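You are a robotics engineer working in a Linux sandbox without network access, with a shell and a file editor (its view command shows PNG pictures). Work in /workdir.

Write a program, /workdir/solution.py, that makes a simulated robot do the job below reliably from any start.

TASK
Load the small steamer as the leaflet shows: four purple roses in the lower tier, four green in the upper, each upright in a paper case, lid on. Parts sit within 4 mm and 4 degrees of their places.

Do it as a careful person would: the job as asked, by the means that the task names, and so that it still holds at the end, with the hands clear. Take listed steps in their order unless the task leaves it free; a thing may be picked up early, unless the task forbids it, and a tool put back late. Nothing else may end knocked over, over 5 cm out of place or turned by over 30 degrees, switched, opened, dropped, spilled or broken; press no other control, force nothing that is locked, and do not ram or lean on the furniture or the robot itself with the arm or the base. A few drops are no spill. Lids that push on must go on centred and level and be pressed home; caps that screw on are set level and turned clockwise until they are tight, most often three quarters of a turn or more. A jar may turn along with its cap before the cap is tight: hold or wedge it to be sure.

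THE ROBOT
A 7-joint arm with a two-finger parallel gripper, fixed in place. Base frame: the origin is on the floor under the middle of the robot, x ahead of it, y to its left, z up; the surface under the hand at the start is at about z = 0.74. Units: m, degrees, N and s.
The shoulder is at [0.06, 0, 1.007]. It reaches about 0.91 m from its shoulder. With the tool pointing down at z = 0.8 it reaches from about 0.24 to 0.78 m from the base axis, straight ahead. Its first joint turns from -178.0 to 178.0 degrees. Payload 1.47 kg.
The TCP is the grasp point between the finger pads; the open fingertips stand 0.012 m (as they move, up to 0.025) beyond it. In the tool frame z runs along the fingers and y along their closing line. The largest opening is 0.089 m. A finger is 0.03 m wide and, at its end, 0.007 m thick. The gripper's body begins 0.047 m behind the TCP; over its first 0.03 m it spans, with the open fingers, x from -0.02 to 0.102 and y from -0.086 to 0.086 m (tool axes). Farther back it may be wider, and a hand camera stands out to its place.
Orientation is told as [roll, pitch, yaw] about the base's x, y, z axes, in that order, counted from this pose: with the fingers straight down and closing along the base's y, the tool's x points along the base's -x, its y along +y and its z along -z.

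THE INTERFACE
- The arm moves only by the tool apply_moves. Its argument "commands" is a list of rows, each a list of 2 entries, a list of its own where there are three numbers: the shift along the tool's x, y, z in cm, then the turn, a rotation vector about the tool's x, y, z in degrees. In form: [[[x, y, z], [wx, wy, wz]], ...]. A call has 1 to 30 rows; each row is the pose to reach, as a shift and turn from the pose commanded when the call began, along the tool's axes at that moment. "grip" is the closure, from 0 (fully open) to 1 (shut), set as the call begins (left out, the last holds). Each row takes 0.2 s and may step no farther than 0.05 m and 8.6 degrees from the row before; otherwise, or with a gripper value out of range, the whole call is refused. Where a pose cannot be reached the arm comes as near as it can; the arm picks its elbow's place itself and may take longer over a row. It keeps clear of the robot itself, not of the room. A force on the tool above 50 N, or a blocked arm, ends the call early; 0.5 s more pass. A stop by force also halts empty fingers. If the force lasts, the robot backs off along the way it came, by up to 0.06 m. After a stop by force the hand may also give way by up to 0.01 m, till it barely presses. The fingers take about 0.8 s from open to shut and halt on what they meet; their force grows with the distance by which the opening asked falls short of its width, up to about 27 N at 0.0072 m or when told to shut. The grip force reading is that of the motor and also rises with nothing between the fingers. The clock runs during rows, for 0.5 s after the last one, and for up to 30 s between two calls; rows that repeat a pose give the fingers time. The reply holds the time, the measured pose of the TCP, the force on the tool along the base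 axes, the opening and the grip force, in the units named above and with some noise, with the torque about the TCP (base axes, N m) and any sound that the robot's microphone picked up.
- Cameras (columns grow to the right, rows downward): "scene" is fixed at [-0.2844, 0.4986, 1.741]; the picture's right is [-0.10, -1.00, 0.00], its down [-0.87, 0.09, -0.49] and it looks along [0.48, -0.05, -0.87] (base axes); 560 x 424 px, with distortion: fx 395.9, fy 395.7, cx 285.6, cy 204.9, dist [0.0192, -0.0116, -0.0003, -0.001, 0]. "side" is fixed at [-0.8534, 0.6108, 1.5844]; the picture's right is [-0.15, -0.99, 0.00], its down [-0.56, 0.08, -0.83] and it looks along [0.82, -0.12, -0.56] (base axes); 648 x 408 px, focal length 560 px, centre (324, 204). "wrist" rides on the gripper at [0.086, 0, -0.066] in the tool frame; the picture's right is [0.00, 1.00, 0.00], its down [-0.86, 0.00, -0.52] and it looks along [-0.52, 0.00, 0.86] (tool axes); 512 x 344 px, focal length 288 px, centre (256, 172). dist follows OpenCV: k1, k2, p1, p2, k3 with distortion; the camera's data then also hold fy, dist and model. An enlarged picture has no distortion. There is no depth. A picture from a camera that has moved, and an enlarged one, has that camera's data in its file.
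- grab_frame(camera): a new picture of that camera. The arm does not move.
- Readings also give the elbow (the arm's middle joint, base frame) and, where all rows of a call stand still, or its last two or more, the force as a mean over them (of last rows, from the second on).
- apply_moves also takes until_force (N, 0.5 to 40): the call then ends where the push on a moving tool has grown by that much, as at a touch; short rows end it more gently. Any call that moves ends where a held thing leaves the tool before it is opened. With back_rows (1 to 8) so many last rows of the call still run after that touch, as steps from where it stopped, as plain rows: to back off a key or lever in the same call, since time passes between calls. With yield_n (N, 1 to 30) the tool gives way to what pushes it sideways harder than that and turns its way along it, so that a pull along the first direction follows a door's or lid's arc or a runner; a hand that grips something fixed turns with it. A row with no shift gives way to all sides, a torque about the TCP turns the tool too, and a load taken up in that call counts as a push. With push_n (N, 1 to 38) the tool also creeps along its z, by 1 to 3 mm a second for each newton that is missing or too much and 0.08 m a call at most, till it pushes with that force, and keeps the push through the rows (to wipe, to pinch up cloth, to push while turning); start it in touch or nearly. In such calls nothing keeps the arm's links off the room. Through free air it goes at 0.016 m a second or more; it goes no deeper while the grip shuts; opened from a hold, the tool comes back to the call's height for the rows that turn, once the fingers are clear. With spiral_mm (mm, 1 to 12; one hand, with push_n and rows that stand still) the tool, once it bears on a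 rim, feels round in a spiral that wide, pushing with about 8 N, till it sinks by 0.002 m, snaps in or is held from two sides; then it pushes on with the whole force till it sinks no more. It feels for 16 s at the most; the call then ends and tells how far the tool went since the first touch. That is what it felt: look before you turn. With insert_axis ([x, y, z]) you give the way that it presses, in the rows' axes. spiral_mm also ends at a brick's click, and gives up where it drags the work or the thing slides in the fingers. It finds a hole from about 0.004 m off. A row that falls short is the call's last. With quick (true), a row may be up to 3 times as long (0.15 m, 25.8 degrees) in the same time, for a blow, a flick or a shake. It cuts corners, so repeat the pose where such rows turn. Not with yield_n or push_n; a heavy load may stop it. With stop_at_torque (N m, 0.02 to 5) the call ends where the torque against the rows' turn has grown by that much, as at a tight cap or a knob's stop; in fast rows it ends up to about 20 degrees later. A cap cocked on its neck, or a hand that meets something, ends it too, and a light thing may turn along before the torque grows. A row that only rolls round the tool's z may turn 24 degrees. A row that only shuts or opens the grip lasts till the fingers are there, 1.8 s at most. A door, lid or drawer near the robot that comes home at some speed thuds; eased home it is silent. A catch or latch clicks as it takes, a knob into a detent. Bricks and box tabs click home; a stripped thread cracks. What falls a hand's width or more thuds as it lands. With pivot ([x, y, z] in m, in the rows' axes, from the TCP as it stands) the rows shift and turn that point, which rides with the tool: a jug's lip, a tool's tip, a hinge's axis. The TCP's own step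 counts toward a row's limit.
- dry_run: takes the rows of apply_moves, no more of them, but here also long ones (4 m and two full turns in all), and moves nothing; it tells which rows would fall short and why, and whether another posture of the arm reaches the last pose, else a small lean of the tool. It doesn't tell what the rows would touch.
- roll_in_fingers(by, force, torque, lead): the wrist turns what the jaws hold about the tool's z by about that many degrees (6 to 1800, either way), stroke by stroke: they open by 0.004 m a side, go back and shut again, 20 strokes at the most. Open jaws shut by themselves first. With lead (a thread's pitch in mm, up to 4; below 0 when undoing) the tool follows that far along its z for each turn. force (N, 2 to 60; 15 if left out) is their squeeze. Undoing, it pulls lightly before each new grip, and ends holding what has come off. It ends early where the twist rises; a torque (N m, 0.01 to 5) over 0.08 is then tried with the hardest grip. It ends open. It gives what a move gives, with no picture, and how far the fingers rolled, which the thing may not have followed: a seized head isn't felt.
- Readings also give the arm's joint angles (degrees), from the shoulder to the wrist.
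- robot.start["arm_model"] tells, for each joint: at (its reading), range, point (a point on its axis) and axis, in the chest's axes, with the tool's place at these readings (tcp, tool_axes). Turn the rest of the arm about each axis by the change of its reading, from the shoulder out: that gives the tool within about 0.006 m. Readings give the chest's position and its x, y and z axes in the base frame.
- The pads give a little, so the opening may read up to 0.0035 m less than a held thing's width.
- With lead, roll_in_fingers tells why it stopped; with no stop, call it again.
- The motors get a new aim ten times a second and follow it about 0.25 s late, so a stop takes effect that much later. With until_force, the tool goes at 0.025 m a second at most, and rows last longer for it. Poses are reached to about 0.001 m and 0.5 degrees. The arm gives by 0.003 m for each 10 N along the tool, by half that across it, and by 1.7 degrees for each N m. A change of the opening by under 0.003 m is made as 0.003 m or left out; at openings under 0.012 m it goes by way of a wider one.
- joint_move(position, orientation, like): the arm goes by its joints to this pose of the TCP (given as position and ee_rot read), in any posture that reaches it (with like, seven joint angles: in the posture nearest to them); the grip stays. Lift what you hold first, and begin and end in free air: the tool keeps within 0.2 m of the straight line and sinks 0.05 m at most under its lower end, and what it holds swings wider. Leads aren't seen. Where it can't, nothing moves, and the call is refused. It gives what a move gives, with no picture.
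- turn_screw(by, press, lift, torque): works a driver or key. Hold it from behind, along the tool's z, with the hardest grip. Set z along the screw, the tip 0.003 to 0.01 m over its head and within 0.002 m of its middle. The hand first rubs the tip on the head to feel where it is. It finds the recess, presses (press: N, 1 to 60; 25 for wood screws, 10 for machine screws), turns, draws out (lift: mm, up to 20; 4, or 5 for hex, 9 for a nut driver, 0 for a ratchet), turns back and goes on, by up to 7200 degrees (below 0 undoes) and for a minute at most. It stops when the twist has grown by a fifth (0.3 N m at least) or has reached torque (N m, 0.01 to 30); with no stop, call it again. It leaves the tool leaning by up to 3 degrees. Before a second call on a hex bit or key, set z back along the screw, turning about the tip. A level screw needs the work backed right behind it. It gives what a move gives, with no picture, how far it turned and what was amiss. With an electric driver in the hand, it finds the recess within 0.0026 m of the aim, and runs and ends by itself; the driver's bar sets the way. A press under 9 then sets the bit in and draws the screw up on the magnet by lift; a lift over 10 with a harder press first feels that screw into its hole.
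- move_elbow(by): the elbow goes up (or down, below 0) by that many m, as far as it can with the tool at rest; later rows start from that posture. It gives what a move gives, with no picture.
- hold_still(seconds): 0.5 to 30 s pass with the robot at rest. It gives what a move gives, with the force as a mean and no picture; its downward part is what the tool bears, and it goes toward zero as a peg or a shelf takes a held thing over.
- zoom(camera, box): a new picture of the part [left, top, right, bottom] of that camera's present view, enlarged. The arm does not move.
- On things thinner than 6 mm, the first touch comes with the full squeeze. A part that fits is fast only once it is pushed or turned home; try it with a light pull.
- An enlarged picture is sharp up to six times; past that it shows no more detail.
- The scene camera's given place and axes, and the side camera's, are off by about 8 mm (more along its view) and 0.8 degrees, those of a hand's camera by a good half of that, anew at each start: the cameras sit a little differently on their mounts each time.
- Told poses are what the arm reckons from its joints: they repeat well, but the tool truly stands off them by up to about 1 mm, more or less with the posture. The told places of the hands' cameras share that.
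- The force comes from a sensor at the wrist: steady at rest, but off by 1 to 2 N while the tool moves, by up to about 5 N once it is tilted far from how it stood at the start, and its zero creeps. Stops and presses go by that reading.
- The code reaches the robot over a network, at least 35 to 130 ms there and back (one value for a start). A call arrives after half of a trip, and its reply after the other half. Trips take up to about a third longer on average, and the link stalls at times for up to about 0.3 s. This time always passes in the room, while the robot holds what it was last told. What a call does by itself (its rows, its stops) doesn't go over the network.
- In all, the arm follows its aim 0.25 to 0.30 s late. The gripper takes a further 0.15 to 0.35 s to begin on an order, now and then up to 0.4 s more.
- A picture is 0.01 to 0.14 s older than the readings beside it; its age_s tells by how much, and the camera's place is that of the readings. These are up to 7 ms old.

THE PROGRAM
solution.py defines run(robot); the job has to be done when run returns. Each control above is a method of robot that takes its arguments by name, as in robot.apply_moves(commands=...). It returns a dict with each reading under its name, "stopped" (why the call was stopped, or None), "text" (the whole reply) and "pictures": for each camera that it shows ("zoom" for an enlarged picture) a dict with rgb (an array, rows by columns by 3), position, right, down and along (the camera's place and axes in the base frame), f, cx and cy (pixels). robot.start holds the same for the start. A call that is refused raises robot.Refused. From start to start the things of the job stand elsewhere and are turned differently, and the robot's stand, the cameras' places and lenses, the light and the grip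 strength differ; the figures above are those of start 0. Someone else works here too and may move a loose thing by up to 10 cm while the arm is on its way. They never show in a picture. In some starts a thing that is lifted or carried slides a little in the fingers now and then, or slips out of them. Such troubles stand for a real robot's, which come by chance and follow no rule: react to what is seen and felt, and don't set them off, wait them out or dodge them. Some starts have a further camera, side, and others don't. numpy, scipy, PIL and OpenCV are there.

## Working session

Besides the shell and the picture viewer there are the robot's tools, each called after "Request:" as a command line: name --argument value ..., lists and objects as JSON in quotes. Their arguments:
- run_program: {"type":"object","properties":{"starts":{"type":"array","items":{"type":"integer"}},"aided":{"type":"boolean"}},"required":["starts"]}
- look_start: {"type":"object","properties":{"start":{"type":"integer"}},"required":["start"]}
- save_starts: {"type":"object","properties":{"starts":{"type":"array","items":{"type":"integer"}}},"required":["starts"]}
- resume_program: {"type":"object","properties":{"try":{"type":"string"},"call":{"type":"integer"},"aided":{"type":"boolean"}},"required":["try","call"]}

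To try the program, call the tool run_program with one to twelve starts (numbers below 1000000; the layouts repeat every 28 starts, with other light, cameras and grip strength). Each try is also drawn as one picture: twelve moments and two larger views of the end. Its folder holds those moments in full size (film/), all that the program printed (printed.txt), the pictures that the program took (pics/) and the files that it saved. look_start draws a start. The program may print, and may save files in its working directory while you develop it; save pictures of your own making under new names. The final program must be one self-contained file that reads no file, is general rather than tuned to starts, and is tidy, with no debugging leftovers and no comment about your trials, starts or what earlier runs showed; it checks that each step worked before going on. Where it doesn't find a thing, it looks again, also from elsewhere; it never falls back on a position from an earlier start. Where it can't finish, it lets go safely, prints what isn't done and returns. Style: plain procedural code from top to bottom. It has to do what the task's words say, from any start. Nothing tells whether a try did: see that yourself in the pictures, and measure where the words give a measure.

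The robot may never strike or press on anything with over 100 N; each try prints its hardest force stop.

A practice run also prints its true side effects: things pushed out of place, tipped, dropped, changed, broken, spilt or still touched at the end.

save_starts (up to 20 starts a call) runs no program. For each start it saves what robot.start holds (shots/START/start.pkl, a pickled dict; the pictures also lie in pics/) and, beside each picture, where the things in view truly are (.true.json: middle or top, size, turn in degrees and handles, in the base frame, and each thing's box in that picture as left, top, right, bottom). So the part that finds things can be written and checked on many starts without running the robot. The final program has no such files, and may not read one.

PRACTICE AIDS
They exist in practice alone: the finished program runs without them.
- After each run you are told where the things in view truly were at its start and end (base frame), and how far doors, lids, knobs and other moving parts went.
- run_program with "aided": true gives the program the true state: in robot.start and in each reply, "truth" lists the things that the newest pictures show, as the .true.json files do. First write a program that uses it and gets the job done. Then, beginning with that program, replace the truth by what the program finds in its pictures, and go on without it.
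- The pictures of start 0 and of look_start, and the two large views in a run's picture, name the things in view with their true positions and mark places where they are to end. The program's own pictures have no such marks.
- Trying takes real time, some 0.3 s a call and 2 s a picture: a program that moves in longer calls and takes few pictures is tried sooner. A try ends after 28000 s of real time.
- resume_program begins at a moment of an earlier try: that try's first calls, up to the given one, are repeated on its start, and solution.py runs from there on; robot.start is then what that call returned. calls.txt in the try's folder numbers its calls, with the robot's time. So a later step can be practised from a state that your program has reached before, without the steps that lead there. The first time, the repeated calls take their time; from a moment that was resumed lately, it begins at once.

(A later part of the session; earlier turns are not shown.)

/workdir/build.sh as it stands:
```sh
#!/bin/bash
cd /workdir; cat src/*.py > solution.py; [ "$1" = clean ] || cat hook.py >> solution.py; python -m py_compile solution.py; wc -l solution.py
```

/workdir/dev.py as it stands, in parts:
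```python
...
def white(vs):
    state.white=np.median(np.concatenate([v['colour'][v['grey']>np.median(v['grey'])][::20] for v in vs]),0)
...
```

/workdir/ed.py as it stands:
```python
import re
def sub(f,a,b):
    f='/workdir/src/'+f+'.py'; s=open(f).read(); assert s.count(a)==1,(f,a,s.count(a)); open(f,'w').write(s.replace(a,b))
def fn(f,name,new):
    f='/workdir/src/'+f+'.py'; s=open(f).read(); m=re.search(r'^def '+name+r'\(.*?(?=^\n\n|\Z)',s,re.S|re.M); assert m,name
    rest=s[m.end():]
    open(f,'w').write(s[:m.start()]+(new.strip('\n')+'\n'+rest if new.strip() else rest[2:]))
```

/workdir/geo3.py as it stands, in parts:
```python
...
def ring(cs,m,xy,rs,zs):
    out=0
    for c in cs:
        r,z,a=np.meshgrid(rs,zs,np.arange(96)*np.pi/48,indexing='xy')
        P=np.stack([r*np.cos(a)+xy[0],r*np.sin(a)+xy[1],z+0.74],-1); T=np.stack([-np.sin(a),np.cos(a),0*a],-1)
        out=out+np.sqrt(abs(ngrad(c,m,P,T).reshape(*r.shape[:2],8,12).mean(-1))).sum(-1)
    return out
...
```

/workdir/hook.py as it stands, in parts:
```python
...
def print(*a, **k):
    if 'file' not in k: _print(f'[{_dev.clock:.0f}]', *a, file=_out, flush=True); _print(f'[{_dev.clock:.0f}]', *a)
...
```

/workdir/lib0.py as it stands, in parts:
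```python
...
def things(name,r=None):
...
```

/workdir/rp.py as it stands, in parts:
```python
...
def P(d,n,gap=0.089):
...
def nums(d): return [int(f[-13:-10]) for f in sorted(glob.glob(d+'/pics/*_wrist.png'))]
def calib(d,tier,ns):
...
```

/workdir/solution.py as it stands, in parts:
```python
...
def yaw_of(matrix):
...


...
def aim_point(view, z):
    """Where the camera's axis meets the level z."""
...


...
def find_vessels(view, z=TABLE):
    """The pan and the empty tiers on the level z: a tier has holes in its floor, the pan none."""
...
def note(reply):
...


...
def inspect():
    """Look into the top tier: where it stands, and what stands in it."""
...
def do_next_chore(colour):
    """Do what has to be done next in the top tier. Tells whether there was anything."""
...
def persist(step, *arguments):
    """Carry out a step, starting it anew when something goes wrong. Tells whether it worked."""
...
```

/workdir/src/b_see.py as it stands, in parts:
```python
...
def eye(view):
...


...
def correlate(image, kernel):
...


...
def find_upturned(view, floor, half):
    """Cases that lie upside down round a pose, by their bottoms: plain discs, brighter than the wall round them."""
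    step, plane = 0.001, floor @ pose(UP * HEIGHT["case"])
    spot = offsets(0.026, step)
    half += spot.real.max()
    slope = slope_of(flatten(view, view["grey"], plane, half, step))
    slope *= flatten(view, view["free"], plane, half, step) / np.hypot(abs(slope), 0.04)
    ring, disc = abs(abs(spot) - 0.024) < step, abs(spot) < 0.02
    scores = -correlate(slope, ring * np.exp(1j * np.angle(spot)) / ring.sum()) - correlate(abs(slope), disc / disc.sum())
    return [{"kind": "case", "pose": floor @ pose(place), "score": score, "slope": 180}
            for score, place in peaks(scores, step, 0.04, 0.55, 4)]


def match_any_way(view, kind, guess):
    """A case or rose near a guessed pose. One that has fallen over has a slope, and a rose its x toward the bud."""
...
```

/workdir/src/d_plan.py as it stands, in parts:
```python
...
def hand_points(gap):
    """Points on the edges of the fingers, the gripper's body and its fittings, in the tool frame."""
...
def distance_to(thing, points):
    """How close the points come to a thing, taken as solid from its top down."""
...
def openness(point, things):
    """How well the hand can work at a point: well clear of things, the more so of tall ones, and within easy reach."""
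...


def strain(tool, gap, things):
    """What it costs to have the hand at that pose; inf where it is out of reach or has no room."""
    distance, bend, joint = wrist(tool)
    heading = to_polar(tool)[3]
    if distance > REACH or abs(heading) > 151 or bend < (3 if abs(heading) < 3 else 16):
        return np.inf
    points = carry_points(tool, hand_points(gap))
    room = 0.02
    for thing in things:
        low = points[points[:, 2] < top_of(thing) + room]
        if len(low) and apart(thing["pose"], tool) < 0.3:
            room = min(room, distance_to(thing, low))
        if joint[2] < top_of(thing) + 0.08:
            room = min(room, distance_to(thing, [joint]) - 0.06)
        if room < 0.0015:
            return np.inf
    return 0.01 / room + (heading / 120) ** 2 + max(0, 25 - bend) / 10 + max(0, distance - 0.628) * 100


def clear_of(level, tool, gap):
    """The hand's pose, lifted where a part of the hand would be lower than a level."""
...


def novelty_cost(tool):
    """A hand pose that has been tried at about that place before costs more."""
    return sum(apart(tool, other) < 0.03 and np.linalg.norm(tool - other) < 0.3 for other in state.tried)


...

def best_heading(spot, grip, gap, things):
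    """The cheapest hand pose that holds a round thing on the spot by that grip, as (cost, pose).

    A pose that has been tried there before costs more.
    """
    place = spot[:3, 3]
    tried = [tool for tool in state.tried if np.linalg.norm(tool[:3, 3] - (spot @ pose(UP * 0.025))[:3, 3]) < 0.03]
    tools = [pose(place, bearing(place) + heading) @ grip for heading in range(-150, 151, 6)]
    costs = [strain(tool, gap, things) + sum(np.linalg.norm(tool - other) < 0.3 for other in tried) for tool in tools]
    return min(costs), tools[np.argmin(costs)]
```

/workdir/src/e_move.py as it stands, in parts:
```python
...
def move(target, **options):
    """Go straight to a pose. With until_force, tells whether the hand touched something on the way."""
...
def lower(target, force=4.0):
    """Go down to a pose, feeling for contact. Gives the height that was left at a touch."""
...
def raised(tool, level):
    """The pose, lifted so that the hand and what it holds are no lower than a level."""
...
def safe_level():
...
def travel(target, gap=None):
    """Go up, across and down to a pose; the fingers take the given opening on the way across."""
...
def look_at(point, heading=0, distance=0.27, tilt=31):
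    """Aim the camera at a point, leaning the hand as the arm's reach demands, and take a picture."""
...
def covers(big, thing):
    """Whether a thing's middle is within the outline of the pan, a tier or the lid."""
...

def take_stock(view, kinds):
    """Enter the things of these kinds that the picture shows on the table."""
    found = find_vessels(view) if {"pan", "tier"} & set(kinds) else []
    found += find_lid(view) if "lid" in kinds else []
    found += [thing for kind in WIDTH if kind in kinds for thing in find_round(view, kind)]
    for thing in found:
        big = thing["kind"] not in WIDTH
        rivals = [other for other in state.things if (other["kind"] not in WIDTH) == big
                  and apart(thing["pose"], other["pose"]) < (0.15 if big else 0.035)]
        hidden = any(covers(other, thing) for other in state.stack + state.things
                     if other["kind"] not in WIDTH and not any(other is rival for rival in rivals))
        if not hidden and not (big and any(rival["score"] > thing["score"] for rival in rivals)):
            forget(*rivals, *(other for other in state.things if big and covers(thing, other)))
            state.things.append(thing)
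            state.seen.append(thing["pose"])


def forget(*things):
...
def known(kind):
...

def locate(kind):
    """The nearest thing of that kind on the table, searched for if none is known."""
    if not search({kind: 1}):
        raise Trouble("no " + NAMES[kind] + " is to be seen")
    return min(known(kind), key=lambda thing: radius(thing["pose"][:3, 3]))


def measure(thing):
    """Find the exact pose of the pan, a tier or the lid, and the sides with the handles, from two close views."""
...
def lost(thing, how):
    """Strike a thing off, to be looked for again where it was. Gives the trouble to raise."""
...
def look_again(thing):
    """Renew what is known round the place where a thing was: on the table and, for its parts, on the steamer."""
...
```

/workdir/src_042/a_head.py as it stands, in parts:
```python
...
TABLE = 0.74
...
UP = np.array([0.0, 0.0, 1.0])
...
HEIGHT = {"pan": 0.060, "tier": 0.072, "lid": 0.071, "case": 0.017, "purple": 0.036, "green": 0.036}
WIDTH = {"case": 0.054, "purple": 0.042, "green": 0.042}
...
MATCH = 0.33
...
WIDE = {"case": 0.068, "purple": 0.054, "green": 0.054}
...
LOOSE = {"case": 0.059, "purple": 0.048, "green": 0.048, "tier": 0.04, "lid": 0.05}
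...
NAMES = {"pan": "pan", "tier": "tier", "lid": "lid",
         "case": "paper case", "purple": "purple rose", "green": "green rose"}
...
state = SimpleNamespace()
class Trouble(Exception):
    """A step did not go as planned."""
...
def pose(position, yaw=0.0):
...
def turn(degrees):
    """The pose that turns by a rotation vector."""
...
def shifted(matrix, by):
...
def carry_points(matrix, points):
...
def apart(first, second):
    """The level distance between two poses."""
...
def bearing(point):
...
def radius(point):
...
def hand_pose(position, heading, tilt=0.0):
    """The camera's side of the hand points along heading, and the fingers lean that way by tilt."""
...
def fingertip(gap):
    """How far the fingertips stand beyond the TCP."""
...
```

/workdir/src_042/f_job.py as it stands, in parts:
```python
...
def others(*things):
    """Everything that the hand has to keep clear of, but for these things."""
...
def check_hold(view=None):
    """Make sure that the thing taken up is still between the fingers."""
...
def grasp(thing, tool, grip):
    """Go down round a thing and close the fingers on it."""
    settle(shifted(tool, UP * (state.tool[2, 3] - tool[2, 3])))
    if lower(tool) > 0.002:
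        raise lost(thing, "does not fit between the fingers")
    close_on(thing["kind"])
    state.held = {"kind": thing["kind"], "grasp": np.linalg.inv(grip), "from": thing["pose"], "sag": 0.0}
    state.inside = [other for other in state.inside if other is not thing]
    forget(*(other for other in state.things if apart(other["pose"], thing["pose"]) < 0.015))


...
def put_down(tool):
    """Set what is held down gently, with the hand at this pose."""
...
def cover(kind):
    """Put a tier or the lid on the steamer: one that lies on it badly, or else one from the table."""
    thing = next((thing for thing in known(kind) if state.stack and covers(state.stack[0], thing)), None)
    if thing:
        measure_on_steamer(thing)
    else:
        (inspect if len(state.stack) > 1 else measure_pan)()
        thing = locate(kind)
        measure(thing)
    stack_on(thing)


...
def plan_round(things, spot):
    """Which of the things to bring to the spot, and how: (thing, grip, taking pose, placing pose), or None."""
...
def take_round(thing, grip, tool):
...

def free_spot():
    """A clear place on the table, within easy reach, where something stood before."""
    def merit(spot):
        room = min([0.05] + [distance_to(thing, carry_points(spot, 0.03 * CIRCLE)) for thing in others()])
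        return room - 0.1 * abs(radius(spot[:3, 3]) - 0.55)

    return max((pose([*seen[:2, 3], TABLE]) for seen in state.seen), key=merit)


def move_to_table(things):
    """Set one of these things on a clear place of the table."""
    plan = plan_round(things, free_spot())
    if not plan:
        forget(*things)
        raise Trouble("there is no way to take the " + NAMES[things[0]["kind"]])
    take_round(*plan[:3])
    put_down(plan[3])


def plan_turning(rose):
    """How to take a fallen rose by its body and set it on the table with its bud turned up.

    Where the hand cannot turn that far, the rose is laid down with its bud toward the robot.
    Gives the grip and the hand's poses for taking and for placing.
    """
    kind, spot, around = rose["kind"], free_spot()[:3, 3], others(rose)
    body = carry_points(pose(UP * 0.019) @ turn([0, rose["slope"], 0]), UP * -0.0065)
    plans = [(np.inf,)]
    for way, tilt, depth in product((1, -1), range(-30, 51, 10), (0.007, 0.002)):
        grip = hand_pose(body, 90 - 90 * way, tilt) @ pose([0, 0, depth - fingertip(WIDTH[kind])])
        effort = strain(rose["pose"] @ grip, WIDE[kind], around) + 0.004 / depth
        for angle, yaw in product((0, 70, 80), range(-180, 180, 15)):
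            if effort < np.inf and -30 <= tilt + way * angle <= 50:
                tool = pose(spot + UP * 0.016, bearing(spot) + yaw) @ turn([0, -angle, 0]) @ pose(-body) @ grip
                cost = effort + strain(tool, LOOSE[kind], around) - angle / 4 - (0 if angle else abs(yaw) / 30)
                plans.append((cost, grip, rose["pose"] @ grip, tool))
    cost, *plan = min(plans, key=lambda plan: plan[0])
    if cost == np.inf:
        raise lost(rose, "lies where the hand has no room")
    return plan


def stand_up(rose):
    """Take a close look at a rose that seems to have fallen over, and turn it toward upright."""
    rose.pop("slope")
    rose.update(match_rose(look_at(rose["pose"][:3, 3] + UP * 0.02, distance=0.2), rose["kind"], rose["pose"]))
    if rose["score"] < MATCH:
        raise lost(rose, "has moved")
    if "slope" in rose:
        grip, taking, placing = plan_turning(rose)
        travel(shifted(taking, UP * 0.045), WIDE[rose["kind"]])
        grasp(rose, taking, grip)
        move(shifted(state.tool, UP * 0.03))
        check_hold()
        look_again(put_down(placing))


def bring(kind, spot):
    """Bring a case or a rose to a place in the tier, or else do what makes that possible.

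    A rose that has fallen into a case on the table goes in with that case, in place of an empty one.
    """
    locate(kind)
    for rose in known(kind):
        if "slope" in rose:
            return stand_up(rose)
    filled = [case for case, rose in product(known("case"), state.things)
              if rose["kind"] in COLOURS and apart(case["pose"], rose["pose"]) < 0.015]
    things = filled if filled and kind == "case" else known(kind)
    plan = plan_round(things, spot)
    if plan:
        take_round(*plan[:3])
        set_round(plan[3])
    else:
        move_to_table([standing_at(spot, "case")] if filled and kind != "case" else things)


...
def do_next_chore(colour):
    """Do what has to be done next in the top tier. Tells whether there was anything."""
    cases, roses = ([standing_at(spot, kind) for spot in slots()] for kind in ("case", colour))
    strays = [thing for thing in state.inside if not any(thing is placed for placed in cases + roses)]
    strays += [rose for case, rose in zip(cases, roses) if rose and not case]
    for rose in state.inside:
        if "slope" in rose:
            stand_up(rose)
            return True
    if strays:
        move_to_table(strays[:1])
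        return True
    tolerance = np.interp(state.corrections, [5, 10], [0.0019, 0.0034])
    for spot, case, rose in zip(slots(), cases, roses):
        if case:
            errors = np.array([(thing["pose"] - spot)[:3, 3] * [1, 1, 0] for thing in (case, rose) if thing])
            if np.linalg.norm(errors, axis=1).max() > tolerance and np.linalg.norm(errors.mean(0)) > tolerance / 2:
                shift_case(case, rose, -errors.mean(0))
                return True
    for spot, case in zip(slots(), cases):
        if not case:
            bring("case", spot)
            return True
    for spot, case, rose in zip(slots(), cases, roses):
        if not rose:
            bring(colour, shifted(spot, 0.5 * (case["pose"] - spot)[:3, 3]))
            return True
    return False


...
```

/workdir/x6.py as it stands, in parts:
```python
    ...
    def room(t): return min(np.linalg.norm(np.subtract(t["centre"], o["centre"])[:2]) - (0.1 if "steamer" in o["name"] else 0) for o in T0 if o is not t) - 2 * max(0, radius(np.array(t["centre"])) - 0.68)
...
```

View /workdir/runs/044_start111/film.png

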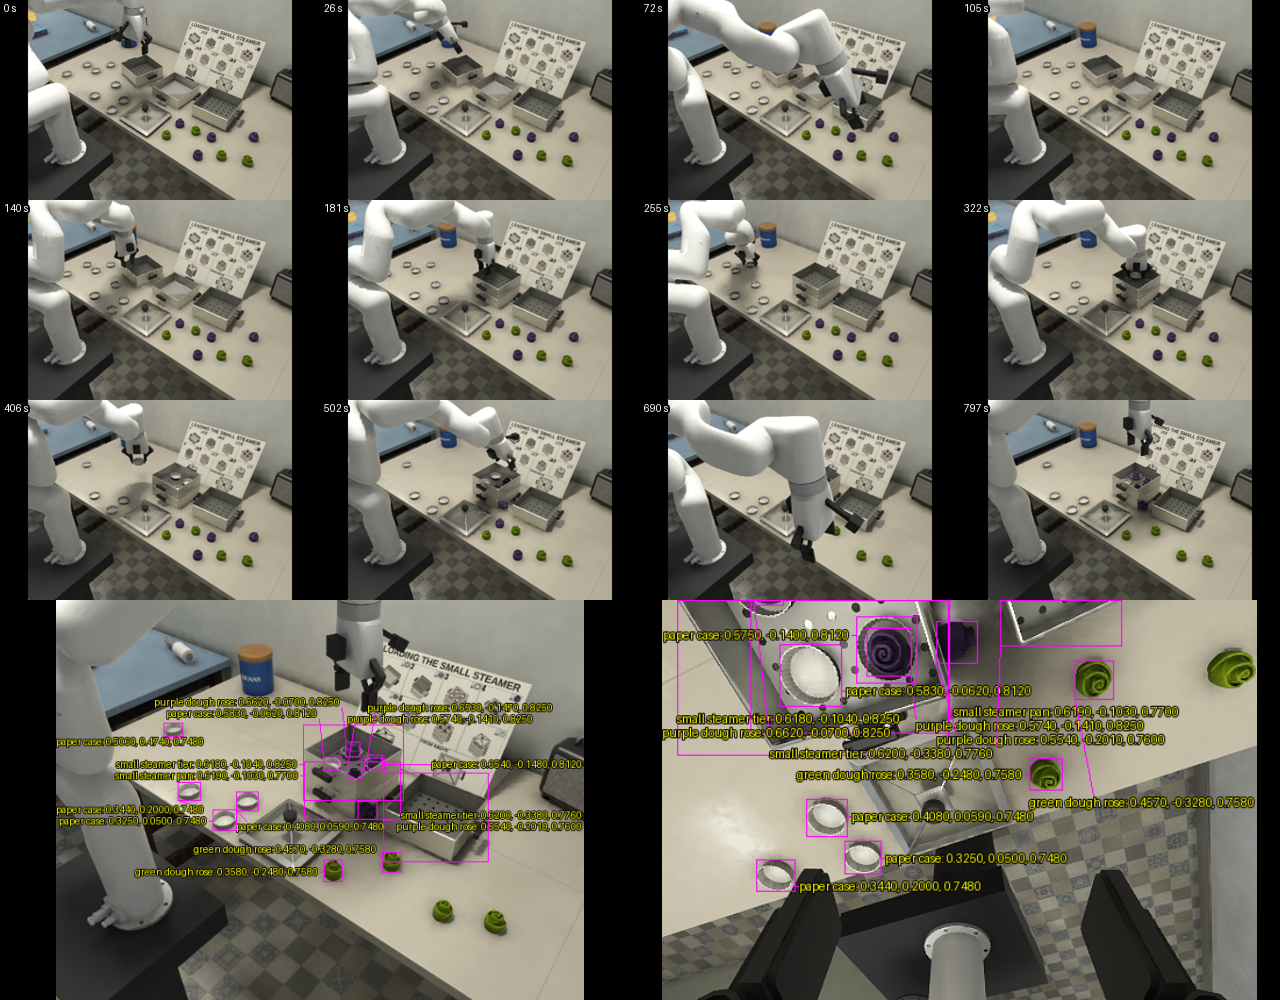

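View /workdir/runs/044_start107/film.png

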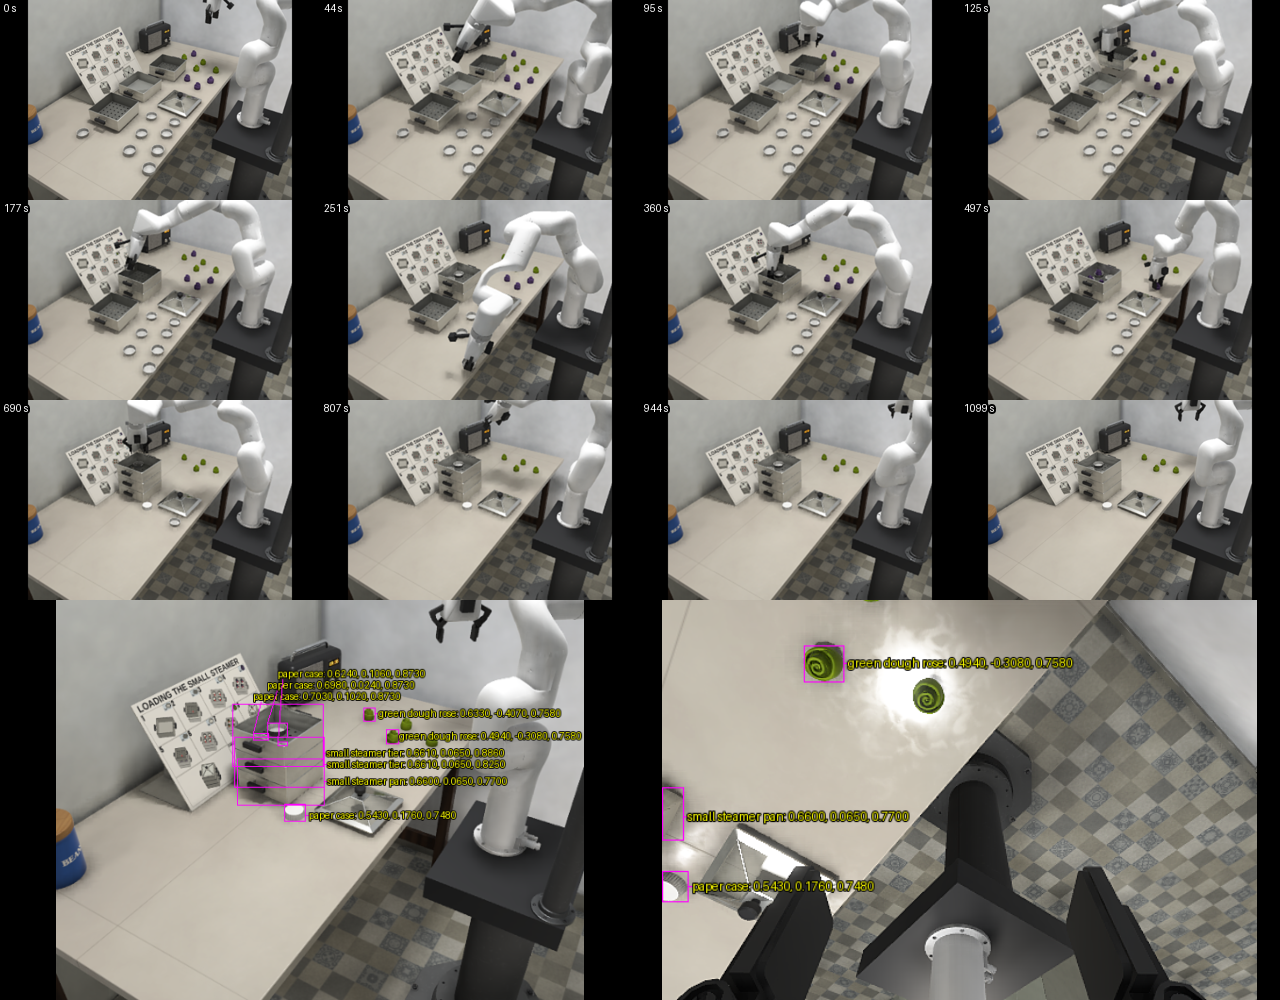

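```bash
cd /workdir && cat > edit1.py <<'EOF'
from ed import *
fn('d_plan','best_heading','''
def best_heading(spot, grip, gap, things):
    """The cheapest hand pose that holds a round thing on the spot by that grip, as (cost, pose)."""
    place = spot[:3, 3]
    tools = [pose(place, bearing(place) + heading) @ grip for heading in range(-150, 151, 6)]
    costs = [strain(tool, gap, things) for tool in tools]
    return min(costs), tools[np.argmin(costs)]
''')
fn('d_plan','novelty_cost','')
sub('d_plan','''    """What it costs to have the hand at that pose; inf where it is out of reach or has no room."""
''','''    """What it costs to have the hand at that pose; inf where it is out of reach or has no room.

    A pose that has been tried before costs more.
    """
''')
sub('d_plan','''    return 0.01 / room + (heading / 120) ** 2 + max(0, 25 - bend) / 10 + max(0, distance - 0.628) * 100
''','''    tries = sum(apart(tool, other) < 0.03 and np.linalg.norm(tool - other) < 0.3 for other in state.tried)
    return 0.01 / room + (heading / 120) ** 2 + max(0, 25 - bend) / 10 + max(0, distance - 0.628) * 100 + tries
''')
EOF
python edit1.py; sed -n 55,130p src/d_plan.py; python - <<'EOF'
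import json,glob
for d in ('044_start107','044_start111'):
    L=open(f'/workdir/runs/{d}/calls.txt').read().splitlines()
    print(L[:3], L[-3:])
EOF
cat lay.py | head -40; ls shots | wc -l
```

```text
def distance_to(thing, points):
    """How close the points come to a thing, taken as solid from its top down."""
    x, y, z = carry_points(np.linalg.inv(thing["pose"]), points).T
    x, y, above = abs(x), abs(y), z - HEIGHT[thing["kind"]]
    if thing["kind"] in WIDTH:
        return np.maximum(np.hypot(x, y) - WIDTH[thing["kind"]] / 2, above).min()
    ring = np.maximum(x, y)
    if thing["kind"] == "lid":
        return np.maximum(ring - 0.088, z - np.interp(ring, [0.02, 0.022, 0.0725], [0.071, 0.048, 0.02])).min()
    wall = np.maximum(np.maximum(WALL_IN - ring, ring - WALL_OUT), above)
    handles = np.max([abs(x - 0.1) - 0.015, y - 0.028, above + 0.012], 0)
    return min(wall.min(), handles.min())


def top_of(thing):
    return thing["pose"][2, 3] + HEIGHT[thing["kind"]]


def openness(point, things):
    """How well the hand can work at a point: well clear of things, the more so of tall ones, and within easy reach."""
    room = [distance_to(thing, [point]) - (top_of(thing) - point[2]) / 2 for thing in things]
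    return min([0.06, *room]) - 0.1 * abs(radius(point) - 0.55)


def strain(tool, gap, things):
    """What it costs to have the hand at that pose; inf where it is out of reach or has no room.

    A pose that has been tried before costs more.
    """
    distance, bend, joint = wrist(tool)
    heading = to_polar(tool)[3]
    if distance > REACH or abs(heading) > 151 or bend < (3 if abs(heading) < 3 else 16):
        return np.inf
    points = carry_points(tool, hand_points(gap))
    room = 0.02
    for thing in things:
        low = points[points[:, 2] < top_of(thing) + room]
        if len(low) and apart(thing["pose"], tool) < 0.3:
            room = min(room, distance_to(thing, low))
        if joint[2] < top_of(thing) + 0.08:
            room = min(room, distance_to(thing, [joint]) - 0.06)
        if room < 0.0015:
            return np.inf
    tries = sum(apart(tool, other) < 0.03 and np.linalg.norm(tool - other) < 0.3 for other in state.tried)
    return 0.01 / room + (heading / 120) ** 2 + max(0, 25 - bend) / 10 + max(0, distance - 0.628) * 100 + tries


def clear_of(level, tool, gap):
    """The hand's pose, lifted where a part of the hand would be lower than a level."""
    return shifted(tool, UP * max(0, level - carry_points(tool, hand_points(gap))[:, 2].min()))


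def round_grips(kind):
    """The ways to hold a case or a rose, as (cost, the tool's pose in the thing's frame)."""
    grips = []
    for tilt, aside in product((0, 5, 10, 15, 20, 26, 32, 38, 44, 50), (-0.009, -0.005, 0, 0.004, 0.008)):
        height = max(0.005 if kind == "case" else 0.009, 0.0045 + (aside + 0.015) * np.sin(np.radians(tilt)))
        off_middle = aside + (0.0145 - height) * np.sin(np.radians(tilt))
        if height < 0.0105 and abs(off_middle) < 0.0088:
            tool = hand_pose(UP * height, 0, tilt) @ pose([-aside, 0, -fingertip(WIDTH[kind])])
            grips.append(((tilt / 30) ** 2 + 0.5 * (tilt < 10) + (off_middle / 0.007) ** 2, tool))
    return grips


def best_heading(spot, grip, gap, things):
    """The cheapest hand pose that holds a round thing on the spot by that grip, as (cost, pose)."""
    place = spot[:3, 3]
    tools = [pose(place, bearing(place) + heading) @ grip for heading in range(-150, 151, 6)]
    costs = [strain(tool, gap, things) for tool in tools]
    return min(costs), tools[np.argmin(costs)]
['1 1.0 s apply_moves', '2 4.6 s joint_move', '3 6.8 s apply_moves'] ['554 1095.0 s grab_frame', '555 1097.0 s apply_moves', '556 1098.9 s joint_move']
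['1 1.8 s apply_moves', '2 5.5 s joint_move', '3 7.8 s apply_moves'] ['427 792.8 s grab_frame', '428 795.4 s apply_moves', '429 796.9 s joint_move']
import json,numpy as np,cv2,glob
ims=[]
for i in range(28):
    th={}
    for f in sorted(glob.glob(f'shots/{i}/pics/*.true.json')):
        for t in json.load(open(f))['things']: th[(t['name'],tuple(t['centre']))]=t
    th=list(th.values())
    pan=[t for t in th if 'pan' in t['name']][0]
    a=np.radians(pan['yaw'])
    s=f"{i} n={len(th)} pan {pan['centre']} r={np.hypot(*pan['centre'][:2]):.3f} yaw {pan['yaw']} {pan['size']} "
    for t in th:
        if 'tier' in t['name']: s+=f"| tier {t['centre'][:2]} r={np.hypot(*t['centre'][:2]):.3f} y{t['yaw']} "
    rs=[np.hypot(*t['centre'][:2]) for t in th if 'steamer' not in t['name']]
    sm=np.array([t['centre'][:2] for t in th if 'steamer' not in t['name']])
    D=np.linalg.norm(sm[:,None]-sm[None],axis=2)+np.eye(len(sm))
    print(s,f'small r {min(rs):.3f}..{max(rs):.3f} dmin {D.min():.3f}', {tuple(t['size']) for t in th if 'steamer' not in t['name']})
    im=np.full((330,400,3),255,np.uint8)
    P=lambda p:(int(220-p[1]*240),int(260-p[0]*240))
    cv2.circle(im,P((0,0)),8,(0,0,0),-1); cv2.circle(im,P((0,0)),int(.78*240),(200,200,200),1)
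    for t in th:
        c=np.array(t['centre'][:2]); a=np.radians(t['yaw']); u=np.array([np.cos(a),np.sin(a)]); v=np.array([-u[1],u[0]])
        if 'steamer' in t['name']:
            cv2.polylines(im,[np.array([P(c+.085*(x*u+y*v)) for x,y in[(1,1),(1,-1),(-1,-1),(-1,1)]])],True,(0,0,255) if 'pan' in t['name'] else (0,0,0))
            cv2.line(im,P(c-.114*u),P(c+.114*u),(100,100,100))
        else: cv2.circle(im,P(c),int(t['size'][0]*120),(0,160,0) if 'green' in t['name'] else (160,0,160) if 'purple' in t['name'] else (255,100,0),1)
    cv2.putText(im,str(i),(5,20),0,0.7,(0,0,255),2); ims.append(im)
cv2.imwrite('v/a.png',np.vstack([np.hstack(ims[i:i+4]) for i in range(0,28,4)]))
28
```

```bash
cd /workdir && cat > edit2.py <<'EOF'
from ed import *
sub('d_plan','''    tries = sum(apart(tool, other) < 0.03 and np.linalg.norm(tool - other) < 0.3 for other in state.tried)
''','''    tries = sum(np.linalg.norm((tool - other) * [1, 1, 1, 10]) < 0.3 for other in state.tried)
''')
sub('b_see','''    scores = -correlate(slope, ring * np.exp(1j * np.angle(spot)) / ring.sum()) - correlate(abs(slope), disc / disc.sum())
''','''    edge = -correlate(slope, ring * np.exp(1j * np.angle(spot)) / ring.sum())
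    scores = edge - correlate(abs(slope), disc / disc.sum())
''')
sub('e_move','''def take_stock(view, kinds):''','''def hides(big, thing, view):
    """Whether the pan, a tier or the lid stands between the camera and a thing's place on the table."""
    place = thing["pose"][:3, 3]
    share = (big["pose"][2, 3] - TABLE) / (eye(view)[2] - TABLE)
    return covers(big, {"pose": pose(place + (eye(view) - place) * share)})


def take_stock(view, kinds):''')
sub('e_move','''        hidden = any(covers(other, thing) for other in state.stack + state.things
                     if other["kind"] not in WIDTH and not any(other is rival for rival in rivals))
        if not hidden and not (big and any(rival["score"] > thing["score"] for rival in rivals)):
''','''        hidden = any(hides(other, thing, view) for other in state.stack + state.things
                     if other["kind"] not in WIDTH and not any(other is rival for rival in rivals))
        beaten = big and any(rival["score"] > thing["score"] for rival in rivals)
        if not hidden and not beaten and radius(thing["pose"][:3, 3]) < 0.9:
''')
sub('f_job','''    state.held = {"kind": thing["kind"], "grasp": np.linalg.inv(grip), "from": thing["pose"], "sag": 0.0}
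''','''    place = tool @ np.linalg.inv(grip) if thing["kind"] in WIDTH else thing["pose"]
    state.held = {"kind": thing["kind"], "grasp": np.linalg.inv(grip), "from": place, "sag": 0.0}
''')
sub('f_job','''        thing = locate(kind)
        measure(thing)
''','''        locate(kind)
        # Taking the tier beside the roses first clears their way to the steamer.
        thing = min(known(kind), key=lambda thing: sum(apart(thing["pose"], rose["pose"]) for rose in known("purple")))
        measure(thing)
''')
fn('f_job','free_spot','''
def free_spot():
    """A clear place on the table where something stood before."""
    return pose(max((np.append(seen[:2, 3], TABLE) for seen in state.seen), key=lambda spot: openness(spot, others())))


def look_closely(thing):
    """Make sure of where a case or a rose is, and of how it lies."""
    thing.pop("slope", None)
    view = look_at(thing["pose"][:3, 3] + UP * 0.02, distance=0.2)
    thing.update(match_any_way(view, thing["kind"], thing["pose"]))
    if thing["score"] < MATCH:
        raise lost(thing, "has moved")


def ways_out(thing):
    """The clear shifts that would bring a case or a rose more into the open, the best first."""
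    place, around, ways = thing["pose"][:3, 3], others(thing), []
    table = cv2.convexHull(np.float32([seen[:2, 3] for seen in state.seen]))
    for yaw, length in product(range(0, 360, 15), (0.02, 0.05, 0.09)):
        way = length * (state.stack[0]["pose"] @ pose([0, 0, 0], yaw))[:3, 0]
        path = np.linspace(place, place + way, 12)
        clear = all(distance_to(other, path) > min(distance_to(other, [place]), WIDTH[thing["kind"]] / 2) - 0.003
                    for other in around)
        if clear and (place[2] > TABLE or cv2.pointPolygonTest(table, path[-1, :2], False) > 0):
            ways.append((openness(place + way, around) - openness(place, around), way))
    return [way for gain, way in sorted(ways, key=lambda pair: -pair[0]) if gain > 0.005]


def plan_push(thing, way):
    """The hand's pose from which its shut fingers can slide a thing by that shift, or None.

    They go into an upright case, and behind anything else.
    """
    place, ahead, plans = thing["pose"][:3, 3], way / np.linalg.norm(way), []
    for heading, tilt, lean in product(range(0, 360, 90), range(-30, 46, 15), (0, 20, -20, 35, -35)):
        tips = hand_pose(place, np.degrees(np.arctan2(way[1], way[0])) + heading, tilt) @ turn([lean, 0, 0])
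        tool = clear_of(place[2] + 0.006, tips @ pose([0, 0, -fingertip(0)]), 0)
        if thing["kind"] != "case" or "slope" in thing:
            points = carry_points(tool, hand_points(0)) - place
            front = (points[points[:, 2] < HEIGHT[thing["kind"]]] @ ahead).max()
            tool = shifted(tool, -ahead * (front + WIDTH[thing["kind"]] / 2 + 0.007))
        effort = max(strain(shifted(tool, way * share), 0, others(thing)) for share in (0, 0.5, 1))
        plans.append((effort + (tilt / 25) ** 2 + (lean / 25) ** 2, tool))
    cost, tool = min(plans, key=lambda plan: plan[0])
    return tool if cost < np.inf else None


def push_into_open(thing):
    """Slide a case or a rose that the fingers cannot get round toward a place where they can."""
    plans = ((plan_push(thing, way), way) for way in ways_out(thing))
    tool, way = next((plan for plan in plans if plan[0] is not None), (None, None))
    forget(thing)
    if tool is None:
        raise Trouble(f"the {NAMES[thing['kind']]} lies where the hand has no room")
    state.tried.append(tool)
    state.doubts.append(thing)
    travel(raised(tool, safe_level()), 0)
    if lower(tool, 3) < 0.003:
        move(shifted(tool, way), until_force=4)
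        move(shifted(state.tool, -0.006 * way / np.linalg.norm(way)))
    look_again(state.doubts.pop())
''')
fn('f_job','move_to_table','''
def move_to_table(things):
    """Set one of these things on a clear place of the table, or else slide it toward one."""
    plan = plan_round(things, free_spot())
    if plan:
        take_round(*plan[:3])
        put_down(plan[3])
    else:
        look_closely(things[0])
        push_into_open(things[0])
''')
fn('f_job','plan_turning','''
def plan_turning(thing):
    """How to take a fallen case or rose by its body and set it on the table with its top turned up, or None.

    A thing that is upside down gets onto its side, from where a case falls upright. Where the hand cannot turn
    that far, a rose is laid down with its bud toward the robot. Gives the grip and the poses for taking and placing.
    """
    kind, spot, around = thing["kind"], free_spot()[:3, 3], others(thing)
    body = UP * 0.008 if kind == "case" else carry_points(pose(UP * 0.019) @ turn([0, thing["slope"], 0]), UP * -0.0065)
    height, angles = (0.029, (80, 90)) if kind == "case" else (0.016, (0, 70, 80))
    plans = [(np.inf,)]
    for way, tilt, depth in product((1, -1), range(-30, 51, 10), (0.007, 0.002)):
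        grip = hand_pose(body, 90 - 90 * way, tilt) @ pose([0, 0, depth - fingertip(WIDTH[kind])])
        grip = clear_of(0.0015, grip, WIDTH[kind])
        effort, taking = strain(thing["pose"] @ grip, WIDE[kind], around), thing["pose"] @ grip
        if thing["slope"] == 180:
            effort, taking = best_heading(thing["pose"], grip, WIDE[kind], around)
        for angle, yaw in product(angles, range(-180, 180, 15)):
            if effort < np.inf and -35 <= tilt + way * angle <= 60:
                tool = pose(spot + UP * height, bearing(spot) + yaw) @ turn([0, -angle, 0]) @ pose(-body) @ grip
                tool = clear_of(TABLE + 0.002, tool, WIDTH[kind])
                gain = angle / 4 if angle else abs(yaw) / 30
                plans.append((effort + 0.004 / depth + strain(tool, LOOSE[kind], around) - gain, grip, taking, tool))
    cost, *plan = min(plans, key=lambda plan: plan[0])
    return plan if cost < np.inf else None
''')
fn('f_job','stand_up','''
def stand_up(thing):
    """Take a close look at a case or a rose that seems to have fallen over, and turn it toward upright."""
    look_closely(thing)
    if "slope" not in thing:
        return
    plan = plan_turning(thing)
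    if not plan:
        return push_into_open(thing)
    grip, taking, placing = plan
    state.tried.append(taking)
    travel(shifted(taking, UP * 0.045), WIDE[thing["kind"]])
    grasp(thing, taking, grip)
    move(shifted(state.tool, UP * 0.03))
    check_hold()
    look_again(put_down(placing))
''')
sub('f_job','''    for rose in known(kind):
        if "slope" in rose:
            return stand_up(rose)
''','''    for thing in known(kind):
        if "slope" in thing:
            return stand_up(thing)
''')
sub('f_job','''    for rose in state.inside:
        if "slope" in rose:
            stand_up(rose)
''','''    for thing in state.inside:
        if "slope" in thing:
            stand_up(thing)
''')
EOF
python edit2.py; ./build.sh clean; awk 'length>120{print FILENAME": "FNR}' src/*.py; grep -n grab runs/044_start107/calls.txt | head -20 | tr '\n' ' '; python - <<'EOF'
import json,glob
for d in ('044_start107','044_start111'):
    for f in sorted(glob.glob(f'/workdir/runs/{d}/pics/*_wrist.png'))[:14]:
        j=json.load(open(f[:-3]+'json')); print(d,f[-13:-10],j['position'],j['along'])
EOF
```

```text
1551 solution.py
4:4 6.8 s grab_frame 6:6 10.8 s grab_frame 8:8 14.8 s grab_frame 10:10 18.9 s grab_frame 12:12 22.9 s grab_frame 14:14 25.6 s grab_frame 16:16 28.6 s grab_frame 18:18 33.1 s grab_frame 20:20 36.1 s grab_frame 22:22 39.1 s grab_frame 24:24 43.8 s grab_frame 26:26 48.1 s grab_frame 28:28 52.4 s grab_frame 30:30 56.8 s grab_frame 33:33 62.1 s grab_frame 36:36 67.5 s grab_frame 39:39 79.1 s grab_frame 41:41 85.2 s grab_frame 43:43 89.6 s grab_frame 45:45 95.3 s grab_frame 044_start107 000 [0.3327, -0.2871, 1.1607] [0.5172, 0.0002, -0.8559]
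044_start107 005 [0.5045, -0.3559, 1.1829] [0.0021, 0.0012, -1.0]
044_start107 007 [0.5996, -0.1823, 1.1818] [-0.0011, -0.0021, -1.0]
044_start107 010 [0.6308, 0.0123, 1.1834] [-0.0042, 0.0073, -1.0]
044_start107 012 [0.5916, 0.2072, 1.1809] [-0.0007, -0.0036, -1.0]
044_start107 015 [0.6396, 0.3353, 1.0859] [-0.0429, -0.0261, -0.9987]
044_start107 017 [0.6347, 0.3521, 1.0253] [-0.0328, -0.1041, -0.994]
044_start107 020 [0.5913, 0.3928, 0.9825] [0.1606, -0.2888, -0.9438]
044_start107 022 [0.6852, 0.3537, 0.9678] [-0.245, -0.1329, -0.9604]
044_start107 025 [0.6581, 0.3156, 1.0254] [-0.0964, 0.0298, -0.9949]
044_start107 027 [0.6694, 0.2556, 0.9827] [-0.1616, 0.2811, -0.946]
044_start107 030 [0.5607, 0.2752, 1.1826] [-0.005, -0.0007, -1.0]
044_start107 032 [0.6237, 0.0878, 1.1824] [-0.0051, 0.0027, -1.0]
044_start107 035 [0.6192, -0.11, 1.1824] [0.0036, -0.0035, -1.0]
044_start111 000 [0.3767, 0.0001, 1.0988] [0.5164, -0.0018, -0.8563]
044_start111 005 [0.6307, 0.0007, 1.1824] [-0.0078, -0.0054, -1.0]
044_start111 008 [0.6544, 0.1496, 1.0862] [-0.0461, -0.0173, -0.9988]
044_start111 010 [0.6506, 0.1696, 1.0248] [-0.0581, -0.0971, -0.9936]
044_start111 013 [0.6182, 0.2223, 0.9832] [0.0751, -0.3173, -0.9454]
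044_start111 015 [0.6978, 0.1606, 0.9682] [-0.2699, -0.0734, -0.9601]
044_start111 018 [0.662, 0.1301, 1.0248] [-0.0888, 0.0547, -0.9945]
044_start111 021 [0.6565, 0.0687, 0.9837] [-0.0794, 0.3142, -0.946]
044_start111 024 [0.6149, 0.1315, 1.1823] [-0.0019, 0.0012, -1.0]
044_start111 026 [0.5366, 0.3137, 1.1817] [-0.004, -0.0088, -1.0]
044_start111 029 [0.4002, 0.4569, 1.1825] [-0.0003, -0.0062, -1.0]
044_start111 031 [0.2232, 0.5444, 1.1822] [0.0002, -0.0027, -1.0]
044_start111 035 [0.6268, -0.066, 1.1802] [-0.003, -0.0002, -1.0]
044_start111 039 [0.5705, -0.2557, 1.1829] [-0.0106, -0.0054, -1.0]
```

```bash
cd /workdir && cat > rs.py <<'EOF'
from rp import *
out={}
for d,cal,pan,n in (('044_start107',(15,17,20,22,25,27),(0.660,0.065),3),('044_start111',(8,10,13,15,18,21),(0.619,-0.103),2)):
    d='runs/'+d; N=nums(d); state.mount=np.eye(4)
    sv=[P(d,k) for k in N[1:16] if k not in cal]; sv=[v for v in sv if v['camera'][2,3]>1.17]; white(sv)
    v=P(d,cal[0]); tier=min([t for t in find_vessels(v) if t['kind']=='tier'],key=lambda t:np.linalg.norm(t['pose'][:2,3]-aim_point(v,TABLE)[:2]))['pose']
    print(calib(d,tier,cal)[1:])
    vars(state).update(things=[],stack=[],seen=[],inside=[])
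    for k in N[1:22]:
        v=P(d,k)
        if v['camera'][2,3]>1.17: take_stock(v,list(HEIGHT))
    p=known('pan')[0]['pose']; print(p[:3,3],yaw_of(p),{k:len(known(k)) for k in HEIGHT})
    out[n]=dict(mount=state.mount.round(6).tolist(),white=state.white.round(4).tolist(),pan=[*pan,float(round(yaw_of(p),1))],seen=[t['pose'][:2,3].round(3).tolist() for t in state.things],
       things=[(t['kind'],*t['pose'][:2,3].round(4).tolist(),float(round(yaw_of(t['pose']),1))) for t in state.things if t['kind'] in('lid','green') or (n==2 and t['kind']=='tier' and t['pose'][1,3]<-0.2)])
open('x9.py','w').write('''

_S=%r
def run(robot):
    vars(state).update(robot=robot, held=None, inside=[], shades=[], doubts=[], tried=[], corrections=0)
    note(robot.start); n = 3 if robot.start["clock"] > 1000 else 2; S = _S[n]; _dev.clock = 0
    state.mount, state.white = np.array(S["mount"]), np.array(S["white"]); state.seen = [pose([*p, TABLE]) for p in S["seen"]]
    state.things = [{"kind": k, "pose": pose([x, y, TABLE], a), "score": 0.5} for k, x, y, a in S["things"]]
    x, y, a = S["pan"]; state.stack = [{"kind": k, "pose": pose([x, y, TABLE + z], a)} for k, z in (("pan", 0), ("tier", 0.0495), ("tier", 0.111))[:n]]
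    def one():
        inspect(); kind = "case" if n == 3 else "purple"
        while sum(t["kind"] == kind for t in state.inside) < 4:
            do_next_chore("green" if n == 3 else "purple"); inspect()
    print("RESULT", persist(one))
'''%out)
EOF
python rs.py; ./build.sh; cat x9.py >> solution.py
```

```text
(np.float64(0.21381735468388285), 6)
[0.66 0.06 0.74] 87.244 {'pan': 1, 'tier': 2, 'lid': 1, 'case': 8, 'purple': 4, 'green': 4}
(np.float64(0.28207425871497094), 6)
[ 0.62 -0.1   0.74] 174.651 {'pan': 1, 'tier': 2, 'lid': 0, 'case': 7, 'purple': 4, 'green': 4}
1615 solution.py
```

```bash
cd /workdir && sed -i 's/^    def one():/    persist(search, {"lid": 1})\n    def one():/' x9.py && ./build.sh && cat x9.py >> solution.py
```

```text
1615 solution.py
```

Request:
resume_program --try "044_start111" --call 429 --aided true

```text
start 111: the program ran to its end; ended at 1591 s after 491 calls; force stops 0; side effects: none; picture: runs/045_start111/film.png
truly, at the start (base frame, m): small steamer pan middle [0.618, -0.103, 0.77], turned -5.0 degrees; small steamer tier middle [0.638, 0.146, 0.776], turned -105.0 degrees; paper case middle [0.408, 0.059, 0.748], turned -77.0 degrees; purple dough rose middle [0.45, -0.252, 0.758], turned 14.0 degrees; paper case middle [0.475, 0.188, 0.748], turned 81.0 degrees; purple dough rose middle [0.578, -0.535, 0.758], turned -67.0 degrees; paper case middle [0.597, 0.364, 0.748], turned 90.0 degrees; purple dough rose middle [0.466, -0.399, 0.758], turned -90.0 degrees; paper case middle [0.373, 0.479, 0.748], turned 114.0 degrees; purple dough rose middle [0.353, -0.403, 0.758], turned -110.0 degrees; small steamer tier middle [0.62, -0.337, 0.776], turned -88.0 degrees; paper case middle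 [0.325, 0.05, 0.748], turned -82.0 degrees; green dough rose middle [0.358, -0.248, 0.758], turned -41.0 degrees; paper case middle [0.344, 0.2, 0.748], turned -174.0 degrees; green dough rose middle [0.457, -0.328, 0.758], turned -154.0 degrees; paper case middle [0.507, 0.473, 0.748], turned 161.0 degrees
truly, at the end (base frame, m): small steamer pan middle [0.619, -0.103, 0.77], turned -6.0 degrees; small steamer tier middle [0.618, -0.104, 0.825], turned 175.0 degrees; paper case middle [0.408, 0.059, 0.748], turned -77.0 degrees; purple dough rose middle [0.575, -0.141, 0.825], turned 66.0 degrees; paper case middle [0.583, -0.062, 0.812], turned -100.0 degrees; purple dough rose middle [0.653, -0.147, 0.825], turned -54.0 degrees; paper case middle [0.654, -0.148, 0.812], turned 20.0 degrees; purple dough rose middle [0.554, -0.201, 0.76], turned 174.0 degrees; paper case middle [0.576, -0.139, 0.812], turned -33.0 degrees; purple dough rose middle [0.661, -0.069, 0.825], turned -80.0 degrees; small steamer tier middle [0.62, -0.338, 0.776], turned -88.0 degrees; paper case middle [0.325, 0.05, 0.748], turned -82.0 degrees; green dough rose middle [0.358, -0.248, 0.758], turned -41.0 degrees; paper case middle [0.344, 0.2, 0.748], turned -174.0 degrees; green dough rose middle [0.457, -0.328, 0.758], turned -154.0 degrees; paper case middle [0.506, 0.474, 0.748], turned -165.0 degrees
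[834] Setback: the purple rose lies where the hand has no room
[896] Setback: the purple rose lies where the hand has no room
[983] Setback: the purple rose lies where the hand has no room
[1068] Setback: the purple rose lies where the hand has no room
[1130] Setback: the purple rose lies where the hand has no room
[1192] Setback: the purple rose lies where the hand has no room
[1254] Setback: the purple rose lies where the hand has no room
[1317] Setback: the purple rose lies where the hand has no room
[1379] Setback: the purple rose lies where the hand has no room
[1443] Setback: the purple rose lies where the hand has no room
[1528] Setback: the purple rose lies where the hand has no room
[1590] Setback: the purple rose lies where the hand has no room
[1590] RESULT False
```

Request:
resume_program --try "044_start107" --call 556 --aided true

```text
start 107: the program ran to its end; ended at 1224 s after 55 calls; force stops 0; side effects: none; picture: runs/046_start107/film.png
truly, at the start (base frame, m): small steamer pan middle [0.66, 0.065, 0.77], turned -93.0 degrees; small steamer tier middle [0.631, 0.324, 0.776], turned 92.0 degrees; paper case middle [0.476, 0.236, 0.748], turned -85.0 degrees; purple dough rose middle [0.4, -0.124, 0.758], turned -9.0 degrees; paper case middle [0.35, 0.304, 0.748], turned -106.0 degrees; purple dough rose middle [0.361, -0.222, 0.758], turned -95.0 degrees; paper case middle [0.674, 0.498, 0.748], turned 130.0 degrees; purple dough rose middle [0.601, -0.49, 0.758], turned -11.0 degrees; paper case middle [0.447, 0.362, 0.748], turned -161.0 degrees; purple dough rose middle [0.489, -0.172, 0.758], turned -1.0 degrees; small steamer tier middle [0.633, -0.189, 0.776], turned -87.0 degrees; paper case middle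 [0.357, 0.216, 0.748], turned -147.0 degrees; green dough rose middle [0.494, -0.308, 0.758], turned -65.0 degrees; paper case middle [0.429, 0.476, 0.748], turned -18.0 degrees; green dough rose middle [0.633, -0.407, 0.758], turned 35.0 degrees; paper case middle [0.329, 0.413, 0.748], turned -147.0 degrees
truly, at the end (base frame, m): small steamer pan middle [0.66, 0.065, 0.77], turned -93.0 degrees; small steamer tier middle [0.661, 0.065, 0.886], turned 87.0 degrees; paper case middle [0.703, 0.102, 0.873], turned -9.0 degrees; purple dough rose middle [0.619, 0.027, 0.825], turned 17.0 degrees; paper case middle [0.698, 0.024, 0.873], turned -126.0 degrees; purple dough rose middle [0.623, 0.107, 0.825], turned 155.0 degrees; paper case middle [0.701, 0.102, 0.812], turned 114.0 degrees; purple dough rose middle [0.7, 0.102, 0.825], turned 63.0 degrees; paper case middle [0.62, 0.028, 0.812], turned 75.0 degrees; purple dough rose middle [0.699, 0.023, 0.825], turned 32.0 degrees; small steamer tier middle [0.661, 0.065, 0.825], turned 87.0 degrees; paper case middle [0.624, 0.106, 0.873], turned 31.0 degrees; green dough rose middle [0.494, -0.308, 0.758], turned -65.0 degrees; paper case middle [0.698, 0.023, 0.812], turned -81.0 degrees; green dough rose middle [0.633, -0.407, 0.758], turned 35.0 degrees; paper case middle [0.62, 0.027, 0.873], turned 81.0 degrees
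[1158] Setback: the paper case is not in the hand
[1224] RESULT True
```

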